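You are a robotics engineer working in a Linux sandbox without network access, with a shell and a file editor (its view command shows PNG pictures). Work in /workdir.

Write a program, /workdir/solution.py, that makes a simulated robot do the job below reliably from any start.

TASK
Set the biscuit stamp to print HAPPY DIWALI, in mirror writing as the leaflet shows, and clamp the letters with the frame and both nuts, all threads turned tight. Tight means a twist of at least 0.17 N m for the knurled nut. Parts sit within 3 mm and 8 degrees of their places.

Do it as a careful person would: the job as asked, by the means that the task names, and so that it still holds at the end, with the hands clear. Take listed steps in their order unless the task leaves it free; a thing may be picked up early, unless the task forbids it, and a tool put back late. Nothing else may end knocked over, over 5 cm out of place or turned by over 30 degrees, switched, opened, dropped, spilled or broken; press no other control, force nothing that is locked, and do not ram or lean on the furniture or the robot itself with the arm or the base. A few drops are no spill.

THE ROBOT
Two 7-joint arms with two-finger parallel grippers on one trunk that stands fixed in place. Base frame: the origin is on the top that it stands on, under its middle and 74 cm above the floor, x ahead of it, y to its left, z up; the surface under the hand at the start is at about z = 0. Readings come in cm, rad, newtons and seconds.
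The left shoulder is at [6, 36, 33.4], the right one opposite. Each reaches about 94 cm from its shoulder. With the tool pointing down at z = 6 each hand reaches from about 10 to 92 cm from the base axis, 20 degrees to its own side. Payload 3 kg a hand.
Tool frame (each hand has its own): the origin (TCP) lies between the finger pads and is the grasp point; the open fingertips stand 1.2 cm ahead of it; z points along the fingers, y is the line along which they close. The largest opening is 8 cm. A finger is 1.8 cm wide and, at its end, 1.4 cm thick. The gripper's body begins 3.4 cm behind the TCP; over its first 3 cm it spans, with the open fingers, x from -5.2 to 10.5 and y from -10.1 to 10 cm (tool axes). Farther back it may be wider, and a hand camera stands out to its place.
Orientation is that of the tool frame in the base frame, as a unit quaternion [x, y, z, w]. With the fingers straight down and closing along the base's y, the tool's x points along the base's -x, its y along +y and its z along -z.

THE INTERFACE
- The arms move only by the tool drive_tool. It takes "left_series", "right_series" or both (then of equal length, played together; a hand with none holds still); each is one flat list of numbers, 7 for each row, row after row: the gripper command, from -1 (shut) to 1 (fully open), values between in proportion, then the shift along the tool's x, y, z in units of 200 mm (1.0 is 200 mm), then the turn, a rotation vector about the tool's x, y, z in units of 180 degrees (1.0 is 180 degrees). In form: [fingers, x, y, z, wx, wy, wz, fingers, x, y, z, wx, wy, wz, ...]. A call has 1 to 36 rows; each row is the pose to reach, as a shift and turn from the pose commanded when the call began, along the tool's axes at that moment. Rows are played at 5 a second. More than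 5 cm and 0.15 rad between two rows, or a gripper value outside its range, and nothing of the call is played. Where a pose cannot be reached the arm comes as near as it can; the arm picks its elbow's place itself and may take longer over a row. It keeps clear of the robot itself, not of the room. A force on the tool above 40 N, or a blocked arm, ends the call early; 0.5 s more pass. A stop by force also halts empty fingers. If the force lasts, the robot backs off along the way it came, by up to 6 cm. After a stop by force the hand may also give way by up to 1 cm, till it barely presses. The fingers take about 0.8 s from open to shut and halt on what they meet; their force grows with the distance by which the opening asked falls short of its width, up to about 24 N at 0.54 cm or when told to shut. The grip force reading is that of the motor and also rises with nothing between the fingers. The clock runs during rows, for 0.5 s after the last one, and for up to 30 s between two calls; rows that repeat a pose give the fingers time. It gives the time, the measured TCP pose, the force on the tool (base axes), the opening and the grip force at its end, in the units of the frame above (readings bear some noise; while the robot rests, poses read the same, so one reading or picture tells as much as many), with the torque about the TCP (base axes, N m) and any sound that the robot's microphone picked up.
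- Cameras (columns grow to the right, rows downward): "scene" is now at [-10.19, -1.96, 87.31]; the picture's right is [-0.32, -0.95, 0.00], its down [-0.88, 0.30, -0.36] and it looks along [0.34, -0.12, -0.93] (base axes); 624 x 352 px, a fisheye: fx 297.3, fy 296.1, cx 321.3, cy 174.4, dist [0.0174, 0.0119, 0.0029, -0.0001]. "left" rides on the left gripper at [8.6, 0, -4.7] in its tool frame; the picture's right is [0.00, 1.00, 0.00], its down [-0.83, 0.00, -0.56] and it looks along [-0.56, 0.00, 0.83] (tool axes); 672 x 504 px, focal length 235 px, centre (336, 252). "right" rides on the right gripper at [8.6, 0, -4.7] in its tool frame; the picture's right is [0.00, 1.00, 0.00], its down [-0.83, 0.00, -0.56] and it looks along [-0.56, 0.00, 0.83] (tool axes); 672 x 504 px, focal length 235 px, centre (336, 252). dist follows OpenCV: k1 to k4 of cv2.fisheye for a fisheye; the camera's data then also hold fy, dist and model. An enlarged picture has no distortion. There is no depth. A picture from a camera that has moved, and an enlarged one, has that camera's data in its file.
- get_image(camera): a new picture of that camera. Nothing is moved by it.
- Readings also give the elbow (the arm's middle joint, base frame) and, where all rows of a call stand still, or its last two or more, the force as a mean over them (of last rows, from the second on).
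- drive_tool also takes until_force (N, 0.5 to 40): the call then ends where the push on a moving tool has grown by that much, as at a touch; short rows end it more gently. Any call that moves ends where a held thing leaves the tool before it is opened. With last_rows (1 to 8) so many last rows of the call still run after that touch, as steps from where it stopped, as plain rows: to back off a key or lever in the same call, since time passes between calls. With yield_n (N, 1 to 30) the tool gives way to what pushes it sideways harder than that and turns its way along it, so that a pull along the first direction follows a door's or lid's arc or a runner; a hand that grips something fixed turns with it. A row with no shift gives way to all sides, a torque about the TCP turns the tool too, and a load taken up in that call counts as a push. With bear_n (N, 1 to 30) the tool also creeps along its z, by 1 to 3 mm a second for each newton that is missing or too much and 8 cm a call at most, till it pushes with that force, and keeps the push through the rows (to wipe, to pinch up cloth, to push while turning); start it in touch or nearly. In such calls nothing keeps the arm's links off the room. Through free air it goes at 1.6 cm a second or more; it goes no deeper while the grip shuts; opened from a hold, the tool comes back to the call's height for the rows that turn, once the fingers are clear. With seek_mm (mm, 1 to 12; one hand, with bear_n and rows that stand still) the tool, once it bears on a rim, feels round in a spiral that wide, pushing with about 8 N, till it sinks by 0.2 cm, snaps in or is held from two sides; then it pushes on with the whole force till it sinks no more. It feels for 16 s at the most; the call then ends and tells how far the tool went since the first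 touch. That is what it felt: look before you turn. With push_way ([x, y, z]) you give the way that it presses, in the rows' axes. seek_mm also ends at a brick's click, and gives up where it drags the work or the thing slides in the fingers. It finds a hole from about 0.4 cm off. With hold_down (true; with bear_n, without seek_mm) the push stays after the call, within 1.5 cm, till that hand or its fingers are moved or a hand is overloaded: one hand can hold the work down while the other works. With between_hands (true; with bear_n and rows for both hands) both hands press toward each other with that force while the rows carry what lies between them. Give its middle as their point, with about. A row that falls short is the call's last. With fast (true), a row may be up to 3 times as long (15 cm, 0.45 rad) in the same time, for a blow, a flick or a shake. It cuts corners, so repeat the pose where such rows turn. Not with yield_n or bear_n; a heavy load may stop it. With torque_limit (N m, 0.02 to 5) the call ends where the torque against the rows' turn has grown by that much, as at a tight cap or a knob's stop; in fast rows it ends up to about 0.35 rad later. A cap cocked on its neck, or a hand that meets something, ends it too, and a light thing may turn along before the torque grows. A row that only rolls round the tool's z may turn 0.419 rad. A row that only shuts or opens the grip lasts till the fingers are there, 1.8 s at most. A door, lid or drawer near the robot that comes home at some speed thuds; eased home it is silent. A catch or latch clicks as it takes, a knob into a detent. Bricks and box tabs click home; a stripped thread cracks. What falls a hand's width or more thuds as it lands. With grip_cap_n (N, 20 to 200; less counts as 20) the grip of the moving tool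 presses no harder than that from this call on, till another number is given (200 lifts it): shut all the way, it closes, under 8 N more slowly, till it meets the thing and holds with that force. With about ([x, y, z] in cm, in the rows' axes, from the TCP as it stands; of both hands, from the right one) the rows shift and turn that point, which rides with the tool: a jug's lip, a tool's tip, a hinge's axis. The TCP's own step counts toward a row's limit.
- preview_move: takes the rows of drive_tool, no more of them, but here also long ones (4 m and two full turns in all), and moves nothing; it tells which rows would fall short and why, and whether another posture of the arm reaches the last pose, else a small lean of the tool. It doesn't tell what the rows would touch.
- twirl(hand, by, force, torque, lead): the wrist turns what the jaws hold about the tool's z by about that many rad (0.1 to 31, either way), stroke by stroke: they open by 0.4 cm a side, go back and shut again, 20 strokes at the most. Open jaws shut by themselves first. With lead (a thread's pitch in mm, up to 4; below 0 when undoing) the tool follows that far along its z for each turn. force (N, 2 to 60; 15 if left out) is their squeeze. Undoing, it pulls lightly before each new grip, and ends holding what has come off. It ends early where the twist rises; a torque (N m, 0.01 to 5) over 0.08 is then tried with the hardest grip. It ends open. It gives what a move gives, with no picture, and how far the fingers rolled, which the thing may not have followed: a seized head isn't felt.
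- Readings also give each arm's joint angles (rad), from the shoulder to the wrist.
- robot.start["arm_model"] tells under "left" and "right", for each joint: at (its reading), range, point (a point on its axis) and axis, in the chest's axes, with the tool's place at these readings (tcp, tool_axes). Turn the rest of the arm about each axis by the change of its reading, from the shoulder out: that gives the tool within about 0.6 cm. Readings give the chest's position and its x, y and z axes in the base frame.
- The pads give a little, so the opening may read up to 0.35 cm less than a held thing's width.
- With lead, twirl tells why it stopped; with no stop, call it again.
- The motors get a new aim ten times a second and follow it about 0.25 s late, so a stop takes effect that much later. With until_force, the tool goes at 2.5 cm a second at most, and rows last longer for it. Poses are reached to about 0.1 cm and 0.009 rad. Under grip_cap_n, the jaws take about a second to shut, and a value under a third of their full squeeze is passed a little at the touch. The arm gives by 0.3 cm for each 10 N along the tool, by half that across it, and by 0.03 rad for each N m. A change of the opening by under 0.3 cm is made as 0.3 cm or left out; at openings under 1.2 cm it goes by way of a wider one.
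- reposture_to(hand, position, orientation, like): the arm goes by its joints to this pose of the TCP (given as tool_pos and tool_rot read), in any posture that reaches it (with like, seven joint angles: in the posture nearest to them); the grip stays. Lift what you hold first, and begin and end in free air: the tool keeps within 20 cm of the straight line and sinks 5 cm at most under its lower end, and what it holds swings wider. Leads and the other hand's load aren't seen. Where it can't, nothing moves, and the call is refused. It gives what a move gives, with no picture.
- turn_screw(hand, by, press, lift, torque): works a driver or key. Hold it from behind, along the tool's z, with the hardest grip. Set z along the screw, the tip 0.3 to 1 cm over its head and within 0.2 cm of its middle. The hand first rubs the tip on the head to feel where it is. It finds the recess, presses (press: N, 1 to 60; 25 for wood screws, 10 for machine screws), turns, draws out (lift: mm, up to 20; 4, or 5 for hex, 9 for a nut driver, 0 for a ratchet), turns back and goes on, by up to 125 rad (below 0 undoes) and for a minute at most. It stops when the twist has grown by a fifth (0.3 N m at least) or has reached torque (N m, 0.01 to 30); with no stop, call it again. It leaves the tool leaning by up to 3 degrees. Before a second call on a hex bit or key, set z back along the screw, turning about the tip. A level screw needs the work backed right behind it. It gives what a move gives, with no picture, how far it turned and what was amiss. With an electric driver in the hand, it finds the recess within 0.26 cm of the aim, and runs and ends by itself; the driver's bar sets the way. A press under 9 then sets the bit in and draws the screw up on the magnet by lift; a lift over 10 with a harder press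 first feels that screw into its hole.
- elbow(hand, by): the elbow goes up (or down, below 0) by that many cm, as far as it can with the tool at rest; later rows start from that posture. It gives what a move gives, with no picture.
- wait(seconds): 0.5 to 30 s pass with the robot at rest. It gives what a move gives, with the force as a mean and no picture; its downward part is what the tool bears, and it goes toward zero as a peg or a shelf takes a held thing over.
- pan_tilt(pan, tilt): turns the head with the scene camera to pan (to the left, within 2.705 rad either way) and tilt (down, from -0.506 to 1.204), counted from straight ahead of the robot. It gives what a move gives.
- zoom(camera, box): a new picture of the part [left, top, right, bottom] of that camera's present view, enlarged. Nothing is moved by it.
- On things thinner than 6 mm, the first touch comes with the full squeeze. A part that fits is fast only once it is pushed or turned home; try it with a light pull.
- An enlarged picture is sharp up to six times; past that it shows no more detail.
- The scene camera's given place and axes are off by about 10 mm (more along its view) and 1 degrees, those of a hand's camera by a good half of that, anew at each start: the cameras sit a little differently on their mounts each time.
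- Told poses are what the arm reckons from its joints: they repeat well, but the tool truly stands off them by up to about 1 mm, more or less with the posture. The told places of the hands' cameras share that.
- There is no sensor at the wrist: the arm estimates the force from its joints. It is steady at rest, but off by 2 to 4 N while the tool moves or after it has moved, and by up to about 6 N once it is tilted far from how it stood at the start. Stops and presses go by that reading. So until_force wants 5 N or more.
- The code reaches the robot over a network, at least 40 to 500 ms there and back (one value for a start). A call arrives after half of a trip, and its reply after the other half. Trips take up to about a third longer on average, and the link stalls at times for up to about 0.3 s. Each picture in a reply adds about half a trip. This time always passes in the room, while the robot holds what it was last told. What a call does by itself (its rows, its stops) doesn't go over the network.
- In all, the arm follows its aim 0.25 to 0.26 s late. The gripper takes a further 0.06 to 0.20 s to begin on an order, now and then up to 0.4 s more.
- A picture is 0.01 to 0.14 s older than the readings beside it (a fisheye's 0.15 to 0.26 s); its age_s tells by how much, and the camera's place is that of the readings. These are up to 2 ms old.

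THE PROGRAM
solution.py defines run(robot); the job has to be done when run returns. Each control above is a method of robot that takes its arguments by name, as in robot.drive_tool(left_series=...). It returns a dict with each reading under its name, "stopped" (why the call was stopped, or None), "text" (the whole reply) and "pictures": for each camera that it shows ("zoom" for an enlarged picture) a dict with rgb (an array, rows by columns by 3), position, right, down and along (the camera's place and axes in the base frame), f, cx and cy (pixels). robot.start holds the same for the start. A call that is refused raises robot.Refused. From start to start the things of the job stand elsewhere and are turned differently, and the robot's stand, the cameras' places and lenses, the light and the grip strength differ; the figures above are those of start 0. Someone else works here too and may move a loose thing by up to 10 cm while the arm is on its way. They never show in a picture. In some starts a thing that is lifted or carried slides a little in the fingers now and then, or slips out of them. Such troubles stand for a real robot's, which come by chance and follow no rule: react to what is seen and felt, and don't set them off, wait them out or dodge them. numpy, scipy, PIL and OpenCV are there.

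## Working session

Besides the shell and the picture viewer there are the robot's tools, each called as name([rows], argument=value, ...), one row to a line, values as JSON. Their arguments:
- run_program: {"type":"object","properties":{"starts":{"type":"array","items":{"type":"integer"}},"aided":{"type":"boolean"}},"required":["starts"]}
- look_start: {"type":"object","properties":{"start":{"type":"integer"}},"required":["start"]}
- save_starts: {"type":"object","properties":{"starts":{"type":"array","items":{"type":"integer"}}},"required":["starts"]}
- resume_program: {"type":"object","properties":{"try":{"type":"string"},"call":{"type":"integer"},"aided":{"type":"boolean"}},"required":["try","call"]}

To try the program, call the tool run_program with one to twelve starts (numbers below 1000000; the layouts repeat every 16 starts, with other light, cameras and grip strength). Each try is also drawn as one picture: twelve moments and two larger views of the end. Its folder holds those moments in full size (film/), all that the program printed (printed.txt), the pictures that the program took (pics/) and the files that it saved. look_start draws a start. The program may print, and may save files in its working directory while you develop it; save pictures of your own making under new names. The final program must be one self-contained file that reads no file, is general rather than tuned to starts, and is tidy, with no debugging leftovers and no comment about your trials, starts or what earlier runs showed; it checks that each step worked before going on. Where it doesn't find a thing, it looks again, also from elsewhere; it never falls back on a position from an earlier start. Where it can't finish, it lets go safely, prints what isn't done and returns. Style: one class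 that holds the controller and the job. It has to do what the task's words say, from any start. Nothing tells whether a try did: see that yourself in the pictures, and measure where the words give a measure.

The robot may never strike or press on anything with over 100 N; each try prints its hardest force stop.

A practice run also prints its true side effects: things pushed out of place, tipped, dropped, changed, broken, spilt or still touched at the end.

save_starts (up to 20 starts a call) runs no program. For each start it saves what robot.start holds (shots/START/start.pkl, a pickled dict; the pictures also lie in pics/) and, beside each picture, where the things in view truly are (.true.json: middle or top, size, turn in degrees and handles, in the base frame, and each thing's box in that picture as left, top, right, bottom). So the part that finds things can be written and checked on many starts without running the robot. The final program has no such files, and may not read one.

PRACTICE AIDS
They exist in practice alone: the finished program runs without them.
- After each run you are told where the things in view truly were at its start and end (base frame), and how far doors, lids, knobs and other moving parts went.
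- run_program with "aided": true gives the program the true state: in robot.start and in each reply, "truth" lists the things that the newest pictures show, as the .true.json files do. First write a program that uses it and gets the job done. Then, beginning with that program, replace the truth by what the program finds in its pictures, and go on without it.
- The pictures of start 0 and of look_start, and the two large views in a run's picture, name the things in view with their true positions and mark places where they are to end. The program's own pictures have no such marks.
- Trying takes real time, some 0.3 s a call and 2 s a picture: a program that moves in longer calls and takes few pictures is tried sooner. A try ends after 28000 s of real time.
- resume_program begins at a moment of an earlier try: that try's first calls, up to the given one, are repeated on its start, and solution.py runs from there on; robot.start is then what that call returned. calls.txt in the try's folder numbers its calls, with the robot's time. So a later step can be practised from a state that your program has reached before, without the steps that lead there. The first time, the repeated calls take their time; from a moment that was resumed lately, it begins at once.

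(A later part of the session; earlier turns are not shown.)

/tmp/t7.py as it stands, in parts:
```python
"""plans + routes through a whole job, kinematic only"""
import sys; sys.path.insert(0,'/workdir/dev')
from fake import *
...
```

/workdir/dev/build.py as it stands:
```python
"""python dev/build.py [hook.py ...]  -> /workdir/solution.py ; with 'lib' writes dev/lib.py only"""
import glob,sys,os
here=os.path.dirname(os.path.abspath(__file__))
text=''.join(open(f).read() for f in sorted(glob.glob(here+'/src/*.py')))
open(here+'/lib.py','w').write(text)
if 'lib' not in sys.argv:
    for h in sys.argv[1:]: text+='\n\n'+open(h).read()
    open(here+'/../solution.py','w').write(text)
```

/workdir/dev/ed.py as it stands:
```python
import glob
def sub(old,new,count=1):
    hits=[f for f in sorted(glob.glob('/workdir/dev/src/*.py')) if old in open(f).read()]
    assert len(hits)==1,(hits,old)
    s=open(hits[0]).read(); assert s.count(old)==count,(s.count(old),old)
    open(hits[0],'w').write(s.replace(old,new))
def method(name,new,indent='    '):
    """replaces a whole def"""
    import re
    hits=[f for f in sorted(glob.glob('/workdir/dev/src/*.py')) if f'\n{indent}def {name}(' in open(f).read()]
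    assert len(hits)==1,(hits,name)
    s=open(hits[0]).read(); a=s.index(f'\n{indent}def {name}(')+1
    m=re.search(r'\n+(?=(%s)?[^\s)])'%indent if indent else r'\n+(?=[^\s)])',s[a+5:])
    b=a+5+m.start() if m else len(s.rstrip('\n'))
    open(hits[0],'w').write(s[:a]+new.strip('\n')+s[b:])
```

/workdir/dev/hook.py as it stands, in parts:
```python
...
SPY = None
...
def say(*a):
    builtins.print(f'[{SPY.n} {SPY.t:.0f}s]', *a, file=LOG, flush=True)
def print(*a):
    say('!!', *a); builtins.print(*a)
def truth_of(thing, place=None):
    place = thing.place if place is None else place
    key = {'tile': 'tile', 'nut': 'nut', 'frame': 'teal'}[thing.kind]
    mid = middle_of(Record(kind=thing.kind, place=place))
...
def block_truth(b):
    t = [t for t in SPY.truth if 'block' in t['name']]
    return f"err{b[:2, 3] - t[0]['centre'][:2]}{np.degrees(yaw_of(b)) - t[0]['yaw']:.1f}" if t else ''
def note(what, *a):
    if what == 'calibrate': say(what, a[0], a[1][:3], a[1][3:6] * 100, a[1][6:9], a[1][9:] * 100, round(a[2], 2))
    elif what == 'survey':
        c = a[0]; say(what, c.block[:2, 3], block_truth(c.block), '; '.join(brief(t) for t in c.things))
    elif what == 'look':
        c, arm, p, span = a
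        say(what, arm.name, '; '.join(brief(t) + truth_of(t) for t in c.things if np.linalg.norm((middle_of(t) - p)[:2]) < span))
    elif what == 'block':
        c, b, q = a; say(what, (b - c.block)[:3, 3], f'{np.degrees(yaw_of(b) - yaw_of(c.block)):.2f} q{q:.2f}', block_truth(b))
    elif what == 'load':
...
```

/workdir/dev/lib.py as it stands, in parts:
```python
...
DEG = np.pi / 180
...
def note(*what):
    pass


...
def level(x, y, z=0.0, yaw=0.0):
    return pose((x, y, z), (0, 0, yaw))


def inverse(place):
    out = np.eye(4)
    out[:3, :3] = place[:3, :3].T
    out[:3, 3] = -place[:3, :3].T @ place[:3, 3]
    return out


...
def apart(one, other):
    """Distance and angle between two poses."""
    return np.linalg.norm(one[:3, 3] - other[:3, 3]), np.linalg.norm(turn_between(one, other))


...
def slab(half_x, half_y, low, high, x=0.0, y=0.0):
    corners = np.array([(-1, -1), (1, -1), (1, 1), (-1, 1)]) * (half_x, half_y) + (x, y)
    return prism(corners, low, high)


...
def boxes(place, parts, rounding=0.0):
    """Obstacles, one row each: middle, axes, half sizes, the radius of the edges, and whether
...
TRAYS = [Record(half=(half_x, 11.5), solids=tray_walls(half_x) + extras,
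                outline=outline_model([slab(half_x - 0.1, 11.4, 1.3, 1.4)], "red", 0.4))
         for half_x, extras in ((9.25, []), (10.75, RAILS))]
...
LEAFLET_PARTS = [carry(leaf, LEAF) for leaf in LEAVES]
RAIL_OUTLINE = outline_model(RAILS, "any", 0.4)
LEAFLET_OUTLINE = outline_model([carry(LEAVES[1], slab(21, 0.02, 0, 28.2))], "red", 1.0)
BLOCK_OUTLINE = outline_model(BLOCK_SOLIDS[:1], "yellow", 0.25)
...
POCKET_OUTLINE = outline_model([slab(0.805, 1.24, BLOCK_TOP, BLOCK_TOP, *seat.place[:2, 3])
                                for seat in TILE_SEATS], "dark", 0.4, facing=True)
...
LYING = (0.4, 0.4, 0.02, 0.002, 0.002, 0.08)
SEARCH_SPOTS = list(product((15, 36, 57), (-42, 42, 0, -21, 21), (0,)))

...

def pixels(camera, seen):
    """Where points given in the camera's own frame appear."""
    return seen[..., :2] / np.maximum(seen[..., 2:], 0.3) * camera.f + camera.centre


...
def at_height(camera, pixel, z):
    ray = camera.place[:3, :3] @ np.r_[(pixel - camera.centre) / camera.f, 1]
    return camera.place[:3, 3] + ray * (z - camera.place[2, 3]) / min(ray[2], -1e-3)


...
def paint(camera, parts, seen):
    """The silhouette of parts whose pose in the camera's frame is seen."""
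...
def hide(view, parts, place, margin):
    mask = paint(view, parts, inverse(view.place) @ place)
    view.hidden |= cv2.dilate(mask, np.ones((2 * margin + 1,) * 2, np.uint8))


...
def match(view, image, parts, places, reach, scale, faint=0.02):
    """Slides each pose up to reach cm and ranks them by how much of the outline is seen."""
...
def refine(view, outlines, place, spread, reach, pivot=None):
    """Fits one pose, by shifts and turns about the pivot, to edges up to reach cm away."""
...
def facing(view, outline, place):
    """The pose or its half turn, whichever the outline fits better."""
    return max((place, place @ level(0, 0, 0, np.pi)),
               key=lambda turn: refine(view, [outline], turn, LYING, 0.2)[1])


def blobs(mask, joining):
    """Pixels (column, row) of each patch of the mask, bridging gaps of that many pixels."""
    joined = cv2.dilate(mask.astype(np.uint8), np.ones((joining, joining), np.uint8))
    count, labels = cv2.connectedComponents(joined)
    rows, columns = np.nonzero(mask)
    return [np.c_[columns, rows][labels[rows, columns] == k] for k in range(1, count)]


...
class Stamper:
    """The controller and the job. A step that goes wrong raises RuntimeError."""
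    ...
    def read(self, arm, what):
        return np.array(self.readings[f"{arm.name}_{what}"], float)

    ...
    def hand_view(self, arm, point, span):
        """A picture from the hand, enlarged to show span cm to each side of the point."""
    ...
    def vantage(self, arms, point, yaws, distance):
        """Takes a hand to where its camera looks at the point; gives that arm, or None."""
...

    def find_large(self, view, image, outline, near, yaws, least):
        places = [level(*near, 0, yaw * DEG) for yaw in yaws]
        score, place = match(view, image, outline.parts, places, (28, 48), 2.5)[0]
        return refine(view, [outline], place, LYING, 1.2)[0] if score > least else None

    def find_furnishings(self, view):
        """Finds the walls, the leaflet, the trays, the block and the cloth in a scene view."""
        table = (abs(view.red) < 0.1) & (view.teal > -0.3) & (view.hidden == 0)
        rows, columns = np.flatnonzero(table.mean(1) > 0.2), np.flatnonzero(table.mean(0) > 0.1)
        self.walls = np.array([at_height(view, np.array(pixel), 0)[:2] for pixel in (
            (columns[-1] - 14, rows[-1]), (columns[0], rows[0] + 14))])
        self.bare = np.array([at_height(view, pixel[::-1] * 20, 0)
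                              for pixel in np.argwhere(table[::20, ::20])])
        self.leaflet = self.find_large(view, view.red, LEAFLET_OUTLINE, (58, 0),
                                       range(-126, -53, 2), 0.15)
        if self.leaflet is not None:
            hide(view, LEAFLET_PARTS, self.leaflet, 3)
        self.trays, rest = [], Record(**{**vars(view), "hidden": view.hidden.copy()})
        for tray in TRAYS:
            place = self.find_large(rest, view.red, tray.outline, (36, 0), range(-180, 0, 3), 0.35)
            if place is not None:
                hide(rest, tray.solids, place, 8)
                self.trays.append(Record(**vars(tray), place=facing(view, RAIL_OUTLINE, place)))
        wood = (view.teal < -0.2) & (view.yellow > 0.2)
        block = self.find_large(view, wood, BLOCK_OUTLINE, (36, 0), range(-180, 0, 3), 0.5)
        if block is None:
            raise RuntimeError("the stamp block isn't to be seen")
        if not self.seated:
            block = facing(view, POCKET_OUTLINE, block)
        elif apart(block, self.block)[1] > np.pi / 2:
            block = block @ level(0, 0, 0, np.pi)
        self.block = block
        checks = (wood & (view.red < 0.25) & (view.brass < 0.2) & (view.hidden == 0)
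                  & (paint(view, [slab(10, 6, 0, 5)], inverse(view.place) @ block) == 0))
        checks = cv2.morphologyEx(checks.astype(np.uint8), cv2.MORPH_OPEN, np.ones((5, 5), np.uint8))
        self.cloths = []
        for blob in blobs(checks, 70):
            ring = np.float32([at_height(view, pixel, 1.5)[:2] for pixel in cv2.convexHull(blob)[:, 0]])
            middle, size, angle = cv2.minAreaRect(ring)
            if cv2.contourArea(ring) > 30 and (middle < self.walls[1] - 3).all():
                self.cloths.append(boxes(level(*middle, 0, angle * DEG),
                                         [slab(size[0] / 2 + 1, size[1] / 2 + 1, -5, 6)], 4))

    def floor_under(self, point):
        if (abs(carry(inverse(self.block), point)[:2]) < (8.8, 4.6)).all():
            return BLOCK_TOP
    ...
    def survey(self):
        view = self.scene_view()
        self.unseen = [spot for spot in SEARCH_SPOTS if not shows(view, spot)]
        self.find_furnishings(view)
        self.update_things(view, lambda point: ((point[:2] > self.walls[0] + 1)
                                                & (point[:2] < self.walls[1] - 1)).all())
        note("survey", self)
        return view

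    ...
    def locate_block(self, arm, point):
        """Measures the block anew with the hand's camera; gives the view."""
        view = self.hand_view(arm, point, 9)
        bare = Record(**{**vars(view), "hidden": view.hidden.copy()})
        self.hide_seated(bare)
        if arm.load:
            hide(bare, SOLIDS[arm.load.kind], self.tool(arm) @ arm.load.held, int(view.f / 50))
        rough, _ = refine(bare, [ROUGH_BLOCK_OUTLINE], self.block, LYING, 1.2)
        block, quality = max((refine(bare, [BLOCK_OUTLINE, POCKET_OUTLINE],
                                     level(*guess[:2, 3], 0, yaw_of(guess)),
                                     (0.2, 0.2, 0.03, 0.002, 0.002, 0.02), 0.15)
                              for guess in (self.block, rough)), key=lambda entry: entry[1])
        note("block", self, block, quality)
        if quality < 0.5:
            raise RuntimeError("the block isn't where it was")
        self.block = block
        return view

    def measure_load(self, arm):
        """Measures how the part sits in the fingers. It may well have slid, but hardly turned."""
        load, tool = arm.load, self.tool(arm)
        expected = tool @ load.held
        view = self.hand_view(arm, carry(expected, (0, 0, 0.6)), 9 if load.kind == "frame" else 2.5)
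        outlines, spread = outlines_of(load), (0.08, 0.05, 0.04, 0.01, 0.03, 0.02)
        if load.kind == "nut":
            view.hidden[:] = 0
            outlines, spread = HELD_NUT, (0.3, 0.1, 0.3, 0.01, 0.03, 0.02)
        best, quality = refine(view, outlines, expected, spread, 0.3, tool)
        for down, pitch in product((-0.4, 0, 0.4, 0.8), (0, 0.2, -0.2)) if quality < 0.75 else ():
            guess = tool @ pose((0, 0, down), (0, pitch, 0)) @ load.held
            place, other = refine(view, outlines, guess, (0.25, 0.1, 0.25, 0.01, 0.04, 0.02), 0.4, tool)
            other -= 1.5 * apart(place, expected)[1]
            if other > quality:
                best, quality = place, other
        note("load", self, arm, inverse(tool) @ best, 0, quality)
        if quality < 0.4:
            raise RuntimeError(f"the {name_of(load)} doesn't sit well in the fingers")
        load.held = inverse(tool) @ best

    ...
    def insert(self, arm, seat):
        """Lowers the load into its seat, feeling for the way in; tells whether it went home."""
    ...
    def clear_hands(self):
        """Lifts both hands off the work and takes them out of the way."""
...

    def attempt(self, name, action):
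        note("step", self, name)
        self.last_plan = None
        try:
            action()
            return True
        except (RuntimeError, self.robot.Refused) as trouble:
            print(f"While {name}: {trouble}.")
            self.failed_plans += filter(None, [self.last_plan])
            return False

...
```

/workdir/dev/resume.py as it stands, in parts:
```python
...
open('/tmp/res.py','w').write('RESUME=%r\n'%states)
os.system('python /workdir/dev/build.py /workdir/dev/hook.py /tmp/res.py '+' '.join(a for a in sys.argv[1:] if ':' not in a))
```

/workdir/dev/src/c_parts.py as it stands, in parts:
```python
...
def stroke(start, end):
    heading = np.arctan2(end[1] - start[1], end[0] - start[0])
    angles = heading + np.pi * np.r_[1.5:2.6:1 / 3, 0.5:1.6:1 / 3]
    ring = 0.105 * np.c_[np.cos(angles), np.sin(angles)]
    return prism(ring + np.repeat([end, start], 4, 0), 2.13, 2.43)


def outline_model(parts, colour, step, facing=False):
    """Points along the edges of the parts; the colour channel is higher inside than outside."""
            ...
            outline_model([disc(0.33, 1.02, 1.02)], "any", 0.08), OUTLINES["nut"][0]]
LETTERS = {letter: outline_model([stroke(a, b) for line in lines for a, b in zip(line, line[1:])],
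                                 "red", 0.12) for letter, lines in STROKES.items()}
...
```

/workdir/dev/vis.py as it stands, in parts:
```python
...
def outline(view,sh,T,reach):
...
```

```bash
cd /workdir/dev; cat > /tmp/tidy2.py <<'EOF'
import sys; sys.path.insert(0,'/workdir/dev')
from ed import *
method('find_large','''
    def find_large(self, view, image, outline, yaws, least, near=MIDDLE, reach=(28, 48)):
        """A large thing that stands within reach of a point and shows at least that well."""
        places = [level(*near[:2], 0, yaw * DEG) for yaw in yaws]
        score, place = match(view, image, outline.parts, places, reach, 2.5)[0]
        return refine(view, [outline], place, LYING, 1.2)[0] if score > least else None
''')
method('find_furnishings','''
    def find_furnishings(self, view):
        """Finds the walls, the leaflet and the trays in a scene view."""
        table = (abs(view.red) < 0.1) & (view.teal > -0.3) & (view.hidden == 0)
        rows, columns = np.flatnonzero(table.mean(1) > 0.2), np.flatnonzero(table.mean(0) > 0.1)
        self.walls = np.array([at_height(view, np.array(pixel), 0)[:2] for pixel in (
            (columns[-1] - 14, rows[-1]), (columns[0], rows[0] + 14))])
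        self.bare = np.array([at_height(view, pixel[::-1] * 20, 0)
                              for pixel in np.argwhere(table[::20, ::20])])
        self.leaflet = self.find_large(view, view.red, LEAFLET_OUTLINE, range(-126, -53, 2), 0.15,
                                       near=(58, 0))
        if self.leaflet is not None:
            hide(view, LEAFLET_PARTS, self.leaflet, 3)
        self.trays, rest = [], copy_of(view)
        for tray in TRAYS:
            place = self.find_large(rest, view.red, tray.outline, range(-180, 0, 3), 0.35)
            if place is not None:
                hide(rest, tray.solids, place, 8)
                self.trays.append(Record(**vars(tray), place=facing(view, RAIL_OUTLINE, place)))

    def find_block(self, view, **where):
        """Tells whether the view shows the block, and notes its place."""
        block = self.find_large(view, wooden(view), BLOCK_OUTLINE, range(-180, 0, 3), 0.5, **where)
        if block is None:
            return False
        if not self.seated:
            block = facing(view, POCKET_OUTLINE, block)
        elif apart(block, self.block)[1] > np.pi / 2:
            block = block @ level(0, 0, 0, np.pi)
        self.block = block
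        return True

    def search_block(self):
        """Looks for the block with the hands, from the middle of the table outward."""
        for spot in sorted(np.array(SEARCH_SPOTS), key=lambda spot: np.linalg.norm(spot - MIDDLE)):
            arm = self.vantage(self.arms, spot, range(0, 360, 45), 36)
            if arm and self.find_block(self.hand_view(arm, spot, 36), near=spot, reach=13):
                return
        raise RuntimeError("the stamp block isn't to be found")

    def find_cloths(self, view):
        """Takes pale patches beside the block for cloths, which the hands keep clear of."""
        pale = (wooden(view) & (view.red < 0.25) & (view.brass < 0.2) & (view.hidden == 0)
                & (paint(view, [slab(10, 6, 0, 5)], inverse(view.place) @ self.block) == 0))
        pale = cv2.morphologyEx(pale.astype(np.uint8), cv2.MORPH_OPEN, np.ones((5, 5), np.uint8))
        self.cloths = []
        for blob in blobs(pale, 70):
            hull = cv2.convexHull(blob)[:, 0]
            ring = np.float32([at_height(view, pixel, 1.5)[:2] for pixel in hull])
            middle, size, angle = cv2.minAreaRect(ring)
            if cv2.contourArea(ring) > 30 and (middle < self.walls[1] - 3).all():
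                self.cloths.append(boxes(level(*middle, 0, angle * DEG),
                                         [slab(size[0] / 2 + 1, size[1] / 2 + 1, -5, 6)], 4))
''')
sub('''        self.find_furnishings(view)
''','''        self.find_furnishings(view)
        if not self.find_block(view):
            self.search_block()
        self.find_cloths(view)
''')
sub('''        bare = Record(**{**vars(view), "hidden": view.hidden.copy()})
''','''        bare = copy_of(view)
''')
sub('''def pixels(camera, seen):
''','''def copy_of(view):
    return Record(**{**vars(view), "hidden": view.hidden.copy()})


def wooden(view):
    return (view.teal < -0.2) & (view.yellow > 0.2)


def pixels(camera, seen):
''')
sub('''SEARCH_SPOTS = list(''','''
# The middle of the table top that the arms can reach, and points that are spread over it.
MIDDLE = (36, 0, 0)
SEARCH_SPOTS = list(''')
sub('''    def attempt(self, name, action):
''','''    def attempt(self, name, action):
        """Runs a step and tells whether it worked. No trouble may keep the robot from letting go."""
''')
sub('''        except (RuntimeError, self.robot.Refused) as trouble:
''','''        except Exception as trouble:
''')
sub('''No trouble may keep the robot from letting go."""''','''No trouble may keep the hands from leaving."""''')
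sub('''        note("load", self, arm, inverse(tool) @ best, 0, quality)''','''        note("load", self, arm, inverse(tool) @ best, 0, quality)''')
EOF
python /tmp/tidy2.py && awk 'length>100 {print FILENAME":"FNR":"$0}' src/*.py | cut -c1-150
python - <<'EOF'
import re
p='/workdir/dev/hook.py'; s=open(p).read()
s=s.replace("    if what == 'calibrate'","    if not what: return\n    if what == 'calibrate'",1)
s=s.replace("    say('!!', *a); builtins.print(*a)","    say('!!', *a); builtins.print(*a)\n    import sys\n    e = sys.exc_info()[1]\n    if e is not None and not isinstance(e, (RuntimeError, SPY.Refused)): say('EXC', traceback.format_exc()); builtins.print('EXC')")
open(p,'w').write(s)
open('/workdir/dev/build.py','w').write('''"""python dev/build.py [hook.py ...] -> /workdir/solution.py ; 'lib' writes dev/lib.py only; 'final' strips notes"""
import glob,sys,os,re
here=os.path.dirname(os.path.abspath(__file__))
text=''.join(open(f).read() for f in sorted(glob.glob(here+'/src/*.py')))
open(here+'/lib.py','w').write(text)
if 'final' in sys.argv:
    text=text.replace('def note(*what):\\n    pass\\n\\n\\n','')
    text=re.sub(r'(?m)^ *note\\(.*\\n','',text)
    assert 'note(' not in text
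    compile(text,'solution.py','exec')
    open(here+'/../solution.py','w').write(text)
elif 'lib' not in sys.argv:
    for h in sys.argv[1:]: text+='\\n\\n'+open(h).read()
    open(here+'/../solution.py','w').write(text)
''')
EOF
cat > /tmp/jobS.py <<'EOF'
_fb = Stamper.find_block
def _nofb(c, view, **where):
    if not where: return False
    ok = _fb(c, view, **where); say('search', where, ok, ok and block_truth(c.block)); return ok
Stamper.find_block = _nofb
def job(c):
    c.attempt('rise', c.rise); c.attempt('prepare', c.prepare); say(block_truth(c.block)); c.clear_hands()
EOF
cd /workdir; python dev/build.py dev/hook.py /tmp/jobS.py; python /tmp/t7.py 2 9 13
```

```text
2 6s H:r1.7[2,1] A:l0.5 P:l0.9[1,2] P:r2.4 p-10[2,2,1] Y:r1.0 D:r2.2 p-10 STAGE@[33. 43.] I:r0.8 W:l2.3 STAGE@[ 25. -27.][1,2] A:l1.6[2,2] L:l1.9 STAGE@[ 40. -31.] I:r1.3[2,1,1] frame:r0.5 nut:r0.5 nut NOPLAN[ 30. -10.] 4s T:l0.8 e27 T:r2.2 e28
9 5s H:r1.5[2,1] A:r0.9 P:r1.1 P:l2.3 p20[1,1,2] Y:l1.3 D:r0.8 I:l0.9[1,2,3] W:l6.1 p-34 STAGE@[ 18. -34.] A:r1.8[2,1,1] L:r1.0 p-10 STAGE@[41.  8.] I:r2.1 p20 frame:l2.0[1,2,1] nut:l1.1 nut MISSING T:l2.5 e26 T:r2.8 e30[2,1,1,2]
13 3s H:r1.6[2,1] A:l1.0 P:r0.8 P:r1.1[1,2] Y:l1.3 D:l0.2 STAGE@[44. 19.] I:r1.1[2,1,1] W:l9.7 p-10 STAGE@[ 20. -24.][1,2] A:r1.4[2,2,1] L:l3.5 p-34 STAGE@[ 17. -30.][1,2] I:l0.4 STAGE@[42. 10.][2] frame:l1.0 nut:l2.2 nut:l3.5 p20 T:l2.6 e26 T:r2.7 e30
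```

run_program(starts=[3,6,13], aided=true)

```text
start 3: the program ran to its end; ended at 69 s after 58 calls; force stops 0; side effects: none; picture: runs/036_start3/film.png
truly, at the start (base frame, cm): stamp block middle [36.8, -4.8, 1.9], turned -90.0 degrees; letter h tile middle [38.8, 22.9, 1.6], turned -90.0 degrees; letter a tile middle [45.5, 31.3, 1.2], turned 132.0 degrees; letter p tile middle [23.9, 15.1, 1.2], turned 58.0 degrees; letter p tile middle [20.6, 6.3, 1.2], turned -53.0 degrees; letter y tile middle [36.0, -26.6, 1.6], turned -90.0 degrees; letter d tile middle [48.8, -14.6, 1.2], turned 36.0 degrees; letter i tile middle [46.3, 2.3, 1.2], turned -127.0 degrees; letter w tile middle [41.3, -37.7, 1.6], turned -5.0 degrees; letter a tile middle [38.8, 17.7, 1.6], turned -90.0 degrees; letter l tile middle [20.5, 1.4, 1.2], turned -131.0 degrees; letter i tile middle [26.5, -5.0, 1.2], turned -101.0 degrees; teal frame middle [24.7, -19.6, 1.5], turned 90.0 degrees; knurled nut middle [22.0, -37.3, 0.5], turned 168.0 degrees; knurled nut middle [48.7, -34.2, 0.9], turned -122.0 degrees; letter e tile middle [45.0, 22.9, 1.6], turned -90.0 degrees
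truly, at the end (base frame, cm): stamp block middle [36.8, -4.8, 1.9], turned -90.0 degrees; letter h tile middle [38.8, 22.9, 1.6], turned -90.0 degrees; letter a tile middle [45.5, 31.3, 1.2], turned 132.0 degrees; letter p tile middle [23.9, 15.1, 1.2], turned 58.0 degrees; letter p tile middle [20.6, 6.3, 1.2], turned -53.0 degrees; letter y tile middle [36.0, -26.6, 1.6], turned -90.0 degrees; letter d tile middle [48.8, -14.6, 1.2], turned 36.0 degrees; letter i tile middle [46.3, 2.3, 1.2], turned -127.0 degrees; letter w tile middle [41.3, -37.7, 1.6], turned -5.0 degrees; letter a tile middle [38.8, 17.7, 1.6], turned -90.0 degrees; letter l tile middle [20.5, 1.4, 1.2], turned -131.0 degrees; letter i tile middle [26.5, -5.0, 1.2], turned -101.0 degrees; teal frame middle [24.7, -19.6, 1.5], turned 90.0 degrees; knurled nut middle [22.0, -37.3, 0.5], turned 168.0 degrees; knurled nut middle [48.7, -34.2, 0.9], turned -122.0 degrees

start 6: the program ran to its end; ended at 65 s after 60 calls; force stops 0; side effects: none; picture: runs/036_start6/film.png
truly, at the start (base frame, cm): stamp block middle [36.8, 5.2, 1.9], turned -90.0 degrees; letter h tile middle [40.0, 34.1, 1.6], turned -89.0 degrees; letter p tile middle [45.6, 12.2, 1.2], turned 60.0 degrees; letter y tile middle [36.0, -16.6, 1.6], turned -90.0 degrees; letter d tile middle [36.2, 35.6, 1.6], turned 169.0 degrees; letter a tile middle [40.1, 28.9, 1.6], turned -89.0 degrees; teal frame middle [32.6, -33.5, 1.7], turned -70.0 degrees; knurled nut middle [47.8, -13.7, 0.9], turned -145.0 degrees; stamp leaflet middle [63.3, 4.2, 13.3], turned -91.0 degrees; letter e tile middle [46.2, 34.2, 1.6], turned -89.0 degrees; letter tray middle [40.1, 28.9, 0.7], turned -89.0 degrees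; frame tray middle [38.8, -18.8, 0.8], turned -90.0 degrees; letter t tile middle [36.0, -21.0, 1.6], turned -90.0 degrees; napkin middle [31.5, 54.3, 2.0], its own corners [[32.4, 55.7, 0.1], [21.8, 48.7, 0.3], [21.5, 58.3, 0.8], [31.9, 51.8, 5.4]], 19% lying open
truly, at the end (base frame, cm): stamp block middle [36.8, 5.2, 1.9], turned -90.0 degrees; letter h tile middle [40.0, 34.1, 1.6], turned -89.0 degrees; letter a tile middle [18.0, 22.0, 1.2], turned 177.0 degrees; letter p tile middle [45.6, 12.2, 1.2], turned 60.0 degrees; letter p tile middle [24.5, 17.9, 1.2], turned 159.0 degrees; letter y tile middle [36.0, -16.6, 1.6], turned -90.0 degrees; letter d tile middle [36.2, 35.6, 1.6], turned 169.0 degrees; letter i tile middle [27.5, 12.7, 1.2], turned 42.0 degrees; letter w tile middle [18.1, -6.0, 1.2], turned -143.0 degrees; letter a tile middle [40.1, 28.9, 1.6], turned -89.0 degrees; letter l tile middle [25.0, -0.5, 1.2], turned 148.0 degrees; letter i tile middle [29.6, 34.2, 1.6], turned 1.0 degrees; teal frame middle [32.6, -33.5, 1.7], turned -70.0 degrees; knurled nut middle [27.1, 4.7, 0.5], turned -19.0 degrees; knurled nut middle [47.8, -13.7, 0.9], turned -145.0 degrees

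start 13: the program ran to its end; ended at 65 s after 58 calls; force stops 0; side effects: none; picture: runs/036_start13/film.png
truly, at the start (base frame, cm): stamp block middle [31.8, 0.2, 1.9], turned -90.0 degrees; letter h tile middle [34.6, 29.3, 1.6], turned -90.0 degrees; letter p tile middle [13.1, 13.1, 1.2], turned 11.0 degrees; letter d tile middle [43.9, 19.0, 1.6], turned -98.0 degrees; letter i tile middle [16.9, 10.4, 1.2], turned -143.0 degrees; letter w tile middle [20.1, -23.9, 0.8], turned -2.0 degrees; letter a tile middle [34.6, 24.1, 1.6], turned -90.0 degrees; letter l tile middle [16.8, -29.8, 1.2], turned -70.0 degrees; letter i tile middle [42.1, 9.5, 1.2], turned 80.0 degrees; teal frame middle [39.8, -23.8, 2.3], turned -90.0 degrees; knurled nut middle [24.7, -14.7, 0.9], turned 159.0 degrees; letter e tile middle [40.8, 29.3, 1.6], turned -90.0 degrees; letter tray middle [34.6, 24.1, 0.7], turned -90.0 degrees; stamp leaflet middle [57.4, 1.9, 13.3], turned -90.0 degrees; napkin middle [26.5, 49.3, 2.0], its own corners [[27.4, 50.7, 0.1], [16.8, 43.7, 0.3], [16.5, 53.3, 0.8], [26.9, 46.8, 5.4]], 19% lying open; frame tray middle [33.8, -23.8, 0.8], turned -90.0 degrees
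truly, at the end (base frame, cm): stamp block middle [31.8, 0.2, 1.9], turned -90.0 degrees; letter h tile middle [34.6, 29.3, 1.6], turned -90.0 degrees; letter a tile middle [22.9, -7.5, 1.2], turned -163.0 degrees; letter p tile middle [21.4, 2.1, 1.2], turned 152.0 degrees; letter p tile middle [13.1, 13.1, 1.2], turned 11.0 degrees; letter y tile middle [31.0, -21.6, 1.6], turned -90.0 degrees; letter d tile middle [43.9, 19.0, 1.6], turned -98.0 degrees; letter i tile middle [16.9, 10.4, 1.2], turned -143.0 degrees; letter w tile middle [20.1, -23.9, 0.8], turned -2.0 degrees; letter a tile middle [34.6, 24.1, 1.6], turned -90.0 degrees; letter l tile middle [16.8, -29.8, 1.2], turned -70.0 degrees; letter i tile middle [42.1, 9.5, 1.2], turned 80.0 degrees; teal frame middle [39.8, -23.8, 2.3], turned -90.0 degrees; knurled nut middle [24.7, -14.7, 0.9], turned 159.0 degrees; knurled nut middle [34.0, -32.4, 0.9], turned -175.0 degrees
```

```bash
cd /workdir; for d in runs/036_*; do echo == $d; cut -c1-220 $d/log.txt; done
```

```text
== runs/036_start13
[0 0s] ===== rise cpu0 pics0
[6 10s] ===== prepare cpu0 pics0
[19 19s] search {'near': array([36,  0,  0]), 'reach': 13} True err[0.26 0.7 ]0.1
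[19 19s] survey [32.06  0.9 ] err[0.26 0.7 ]0.1 L[ 15.72 -28.28   1.22]-69 q0.95; A[21.9  -5.99  1.22]-164 q0.94; P[20.53  3.6   1.22]152 q0.94; I[16.11 12.    1.22]35 q0.90; P[12.27 14.72  1.23]10 q0.89; I[41.21 10.94  
[31 33s] calibrate left [-0.78 -0.02  0.81] [0.03 0.63 0.2 ] [ 0.58 -0.16  0.  ] [ 0.16 -0.11 -0.6 ] 0.97
[44 51s] calibrate right [-0.43  0.44 -0.22] [-1.04 -0.07 -0.26] [ 0.2  -0.15 -0.  ] [-0.03 -0.11  0.28] 0.99
[57 61s] search {'near': array([36,  0,  0]), 'reach': 13} True err[0.06 0.1 ]-0.1
[57 61s] survey [31.86  0.3 ] err[0.06 0.1 ]-0.1 A[22.04 -7.39  1.22]-164 q0.98; P[20.66  2.13  1.22]151 q0.95; L[ 15.92 -29.58   1.22]-69 q0.94; P[12.43 13.16  1.22]10 q0.91; I[16.26 10.44  1.22]36 q0.91; Y[ 30.05 -21.4
[57 61s] err[0.06 0.1 ]-0.1
[58 64s] END cpu5 pics28
== runs/036_start3
[0 0s] ===== rise cpu0 pics0
[6 9s] ===== prepare cpu0 pics0
[19 19s] search {'near': array([36,  0,  0]), 'reach': 13} True err[-0.5  -0.25]0.3
[19 19s] survey [36.3  -5.05] err[-0.5  -0.25]0.3 I[26.54 -7.04  1.23]-101 q0.99; I[46.37  0.15  1.22]-126 q0.93; P[24.05 13.13  1.22]57 q0.93; P[20.71  4.41  1.23]-55 q0.90; L[20.6  -0.6   1.22]-129 q0.90; E[45.08 20.74
[31 35s] calibrate left [ 0.37  0.11 -0.38] [-0.45  0.44  0.1 ] [-0.19  0.59  0.02] [-0.02 -0.03 -0.68] 0.99
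[44 54s] calibrate right [ 0.38  0.46 -0.33] [-0.16 -0.35 -0.08] [-0.08 -0.09  0.01] [ 0.01 -0.08 -0.24] 0.99
[57 66s] search {'near': array([36,  0,  0]), 'reach': 13} True err[ 0.1  -0.09]-0.0
[57 66s] survey [36.9  -4.89] err[ 0.1  -0.09]-0.0 I[26.45 -6.64  1.23]79 q0.99; L[20.49 -0.16  1.22]-130 q0.93; I[46.29  0.56  1.22]54 q0.93; P[20.61  4.85  1.23]-55 q0.90; P[23.96 13.6   1.22]56 q0.89; A[45.56 29.5   1
[57 66s] err[ 0.1  -0.09]-0.0
[58 69s] END cpu4 pics28
== runs/036_start6
[0 0s] ===== rise cpu0 pics0
[7 11s] ===== prepare cpu0 pics0
[20 19s] search {'near': array([36,  0,  0]), 'reach': 13} True err[ 0.26 -0.49]-0.9
[20 19s] survey [37.06  4.71] err[ 0.26 -0.49]-0.9 W[20.2  -6.63  1.22]-142 q0.94; I[29.54 11.73  1.22]-138 q0.91; L[26.99 -1.28  1.22]149 q0.90; D[38.07 34.31  1.62]169 q0.90; P[26.51 16.9   1.22]155 q0.89; A[20.06 20.9
[33 35s] calibrate left [ 0.32  0.24 -0.83] [-0.19 -0.36 -0.01] [-0.62 -0.24 -0.  ] [ 0.05 -0.02  1.62] 1.0
[46 52s] calibrate right [ 0.2   0.02 -0.6 ] [-0.16  0.58 -0.86] [ 0.19 -0.01  0.01] [ 0.01  0.02 -0.28] 0.96
[59 61s] search {'near': array([36,  0,  0]), 'reach': 13} True err[ 0.05 -0.09]-0.2
[59 61s] survey [36.85  5.11] err[ 0.05 -0.09]-0.2 I[28.84 12.62  1.22]42 q0.93; W[19.38 -5.88  1.22]-143 q0.92; D[37.62 35.57  1.62]167 q0.90; L[26.21 -0.5   1.22]148 q0.90; P[25.84 17.84  1.22]158 q0.90; I[31.03 34.11 
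[59 61s] err[ 0.05 -0.09]-0.2
[60 65s] END cpu4 pics28
```

```bash
cd /workdir; python dev/build.py final; python - <<'EOF'
import ast,re,collections
src=open('/workdir/solution.py').read()
tree=ast.parse(src)
names=collections.Counter(re.findall(r'[A-Za-z_][A-Za-z_0-9]*',src))
defs=[n.name for n in ast.walk(tree) if isinstance(n,(ast.FunctionDef,ast.ClassDef))]
for n in tree.body:
    if isinstance(n,ast.Assign):
        defs+= [t.id for t in n.targets if isinstance(t,ast.Name)]
    if isinstance(n,(ast.Import,ast.ImportFrom)):
        defs+=[a.asname or a.name for a in n.names]
print('unused',[d for d in defs if names[d]<2])
# unused locals / undefined names
import builtins,symtable
glob=set(defs)|set(dir(builtins))
def walk(t):
    for s in t.get_symbols():
        if s.is_global() and s.is_referenced() and s.get_name() not in glob: print('undefined',t.get_name(),s.get_name())
    for c in t.get_children(): walk(c)
walk(symtable.symtable(src,'s','exec'))
for f in ast.walk(tree):
    if isinstance(f,ast.FunctionDef):
        st={n.id for n in ast.walk(f) if isinstance(n,ast.Name) and isinstance(n.ctx,ast.Store)}|{a.arg for a in f.args.args}
        ld={n.id for n in ast.walk(f) if isinstance(n,ast.Name) and isinstance(n.ctx,ast.Load)}
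        if st-ld-{'_'}: print(f.name,st-ld-{'_'})
print(len(src.splitlines()), max(map(len,src.splitlines())), '\n\n\n\n' in src)
EOF
grep -n "^# ---\|^    # ---" -B3 solution.py | grep -c . ; grep -n -i "start\b\|trial\|earlier\|debug\|open(" solution.py; sed -n 1,25p solution.py
```

```text
unused ['run', '__init__']
undefined top balls
undefined top side
undefined top part
undefined top step
undefined top word
undefined top row
undefined top k
undefined top letter
undefined top yaws
undefined top seat
undefined top half_x
undefined top extras
undefined top leaf
undefined top lines
undefined top a
undefined top b
undefined read_letter TEMPLATE_NAMES
undefined read_letter TEMPLATES
line {'self'}
room_for_hand {'self'}
room_for_arm {'self'}
leg_is_free {'self'}
way_over {'self'}
find_large {'self'}
1895 100 True
64
301:NUT_START = 3.4
314:NUT_SEATS = [Record(kind="nut", letter=None, place=level(side * STUD_SPACING / 2, 0, NUT_START),
320:ENTRY = {"tile": BLOCK_TOP - POCKET_FLOOR, "frame": 1.5, "nut": STUD_TIP - NUT_START}
354:def stroke(start, end):
355:    heading = np.arctan2(end[1] - start[1], end[0] - start[0])
358:    return prism(ring + np.repeat([end, start], 4, 0), 2.13, 2.43)
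510:    start = seat.stroke.mean() if seat.kind == "nut" else 0
511:    return [seat.place @ level(0, 0, 0, start + turn) for turn in turns]
685:def fit(views, outlines, seen, spread, reaches, start=None):
689:    unknowns = np.zeros(len(spread)) if start is None else start
815:        self.readings = robot.start
818:            model = robot.start["arm_model"][name]
820:                         shoulder=np.add(model["point"][1], robot.start["chest position"]),
1074:                start = self.joints(arm)
1075:                if not self.follow(arm, start, joints, insist=bool(refused)):
1076:                    refused.add((tuple(start.round(1)), tuple(joints)))
1326:            for lift in (0, NUT_HOME - NUT_START) if seat.kind == "nut" else (0,):
1730:        return offset + NUT_START - NUT_HOME
"""Sets a biscuit stamp to print HAPPY DIWALI and clamps it with its frame and two nuts.

Lengths are in cm, angles in rad. A pose is a 4 x 4 matrix. A part is a convex prism,
given by its lower and its upper ring of corners.
"""
from functools import lru_cache, partial
from heapq import heappop, heappush, merge
from itertools import product
from types import SimpleNamespace as Record

import cv2
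import numpy as np
from scipy.spatial.transform import Rotation

DEG = np.pi / 180
HANDS = ("left", "right")


# ---------------------------------------------------------------- geometry

def pose(at=(0, 0, 0), turn=(0, 0, 0)):
    out = np.eye(4)
    out[:3, :3] = cv2.Rodrigues(np.asarray(turn, float))[0]
    out[:3, 3] = at
    return out
```

```bash
cd /workdir/dev; cat > /tmp/tidy3.py <<'EOF'
import sys,glob,re; sys.path.insert(0,'/workdir/dev')
from ed import *
for n in ('line','room_for_hand','room_for_arm','leg_is_free','way_over','find_large'):
    sub(f'    def {n}(self, ', f'    @staticmethod\n    def {n}(')
sub('def stroke(start, end):','def ridge(start, end):\n    """One raised stroke of a letter."""')
sub('outline_model([stroke(a, b) for','outline_model([ridge(a, b) for')
fs=sorted(glob.glob('/workdir/dev/src/*.py'))
for f in fs: print(f, repr(open(f).read()[:3]), repr(open(f).read()[-3:]))
EOF
python /tmp/tidy3.py; python - <<'EOF'
p='/workdir/dev/src/b_robot.py'; s=open(p).read(); open(p,'w').write(s.rstrip('\n')+'\n')
p='/workdir/dev/src/c_parts.py'; s=open(p).read(); open(p,'w').write('\n\n'+s.lstrip('\n'))
EOF
cd /workdir; python dev/build.py final; python - <<'EOF'
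src=open('/workdir/solution.py').read()
print(len(src.splitlines()), max(map(len,src.splitlines())), '\n\n\n\n' in src)
EOF
grep -n -B3 -A1 "^# ---" solution.py | cut -c1-90; python -c "import solution"; rm -rf __pycache__
```

```text
/workdir/dev/src/a_geometry.py '"""' ')\n\n'
/workdir/dev/src/b_robot.py '\n# ' 'k\n\n'
/workdir/dev/src/c_parts.py '\n\n#' 's]\n'
/workdir/dev/src/d_vision.py '\n\n#' 'ng\n'
/workdir/dev/src/e_motion.py '\n\n#' 'm)\n'
/workdir/dev/src/f_perceive.py '\n  ' '25\n'
/workdir/dev/src/g_job.py '\n  ' '()\n'
1901 100 False
16-HANDS = ("left", "right")
17-
18-
19:# ---------------------------------------------------------------- geometry
20-
--
146-    return any(item is other for other in items)
147-
148-
149:# ---------------------------------------------------------------- the robot's build
150-
--
291-    return 0.25 * (joints[..., 2] ** 2 + joints[..., 4] ** 2) + 25 * tight ** 2 + 5 * 
292-
293-
294:# ---------------------------------------------------------------- the things of the j
295-
--
511-    return [seat.place @ level(0, 0, 0, start + turn) for turn in turns]
512-
513-
514:# ---------------------------------------------------------------- seeing
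515-
--
805-    return thing
806-
807-
808:# ---------------------------------------------------------------- the robot at work
809-
```

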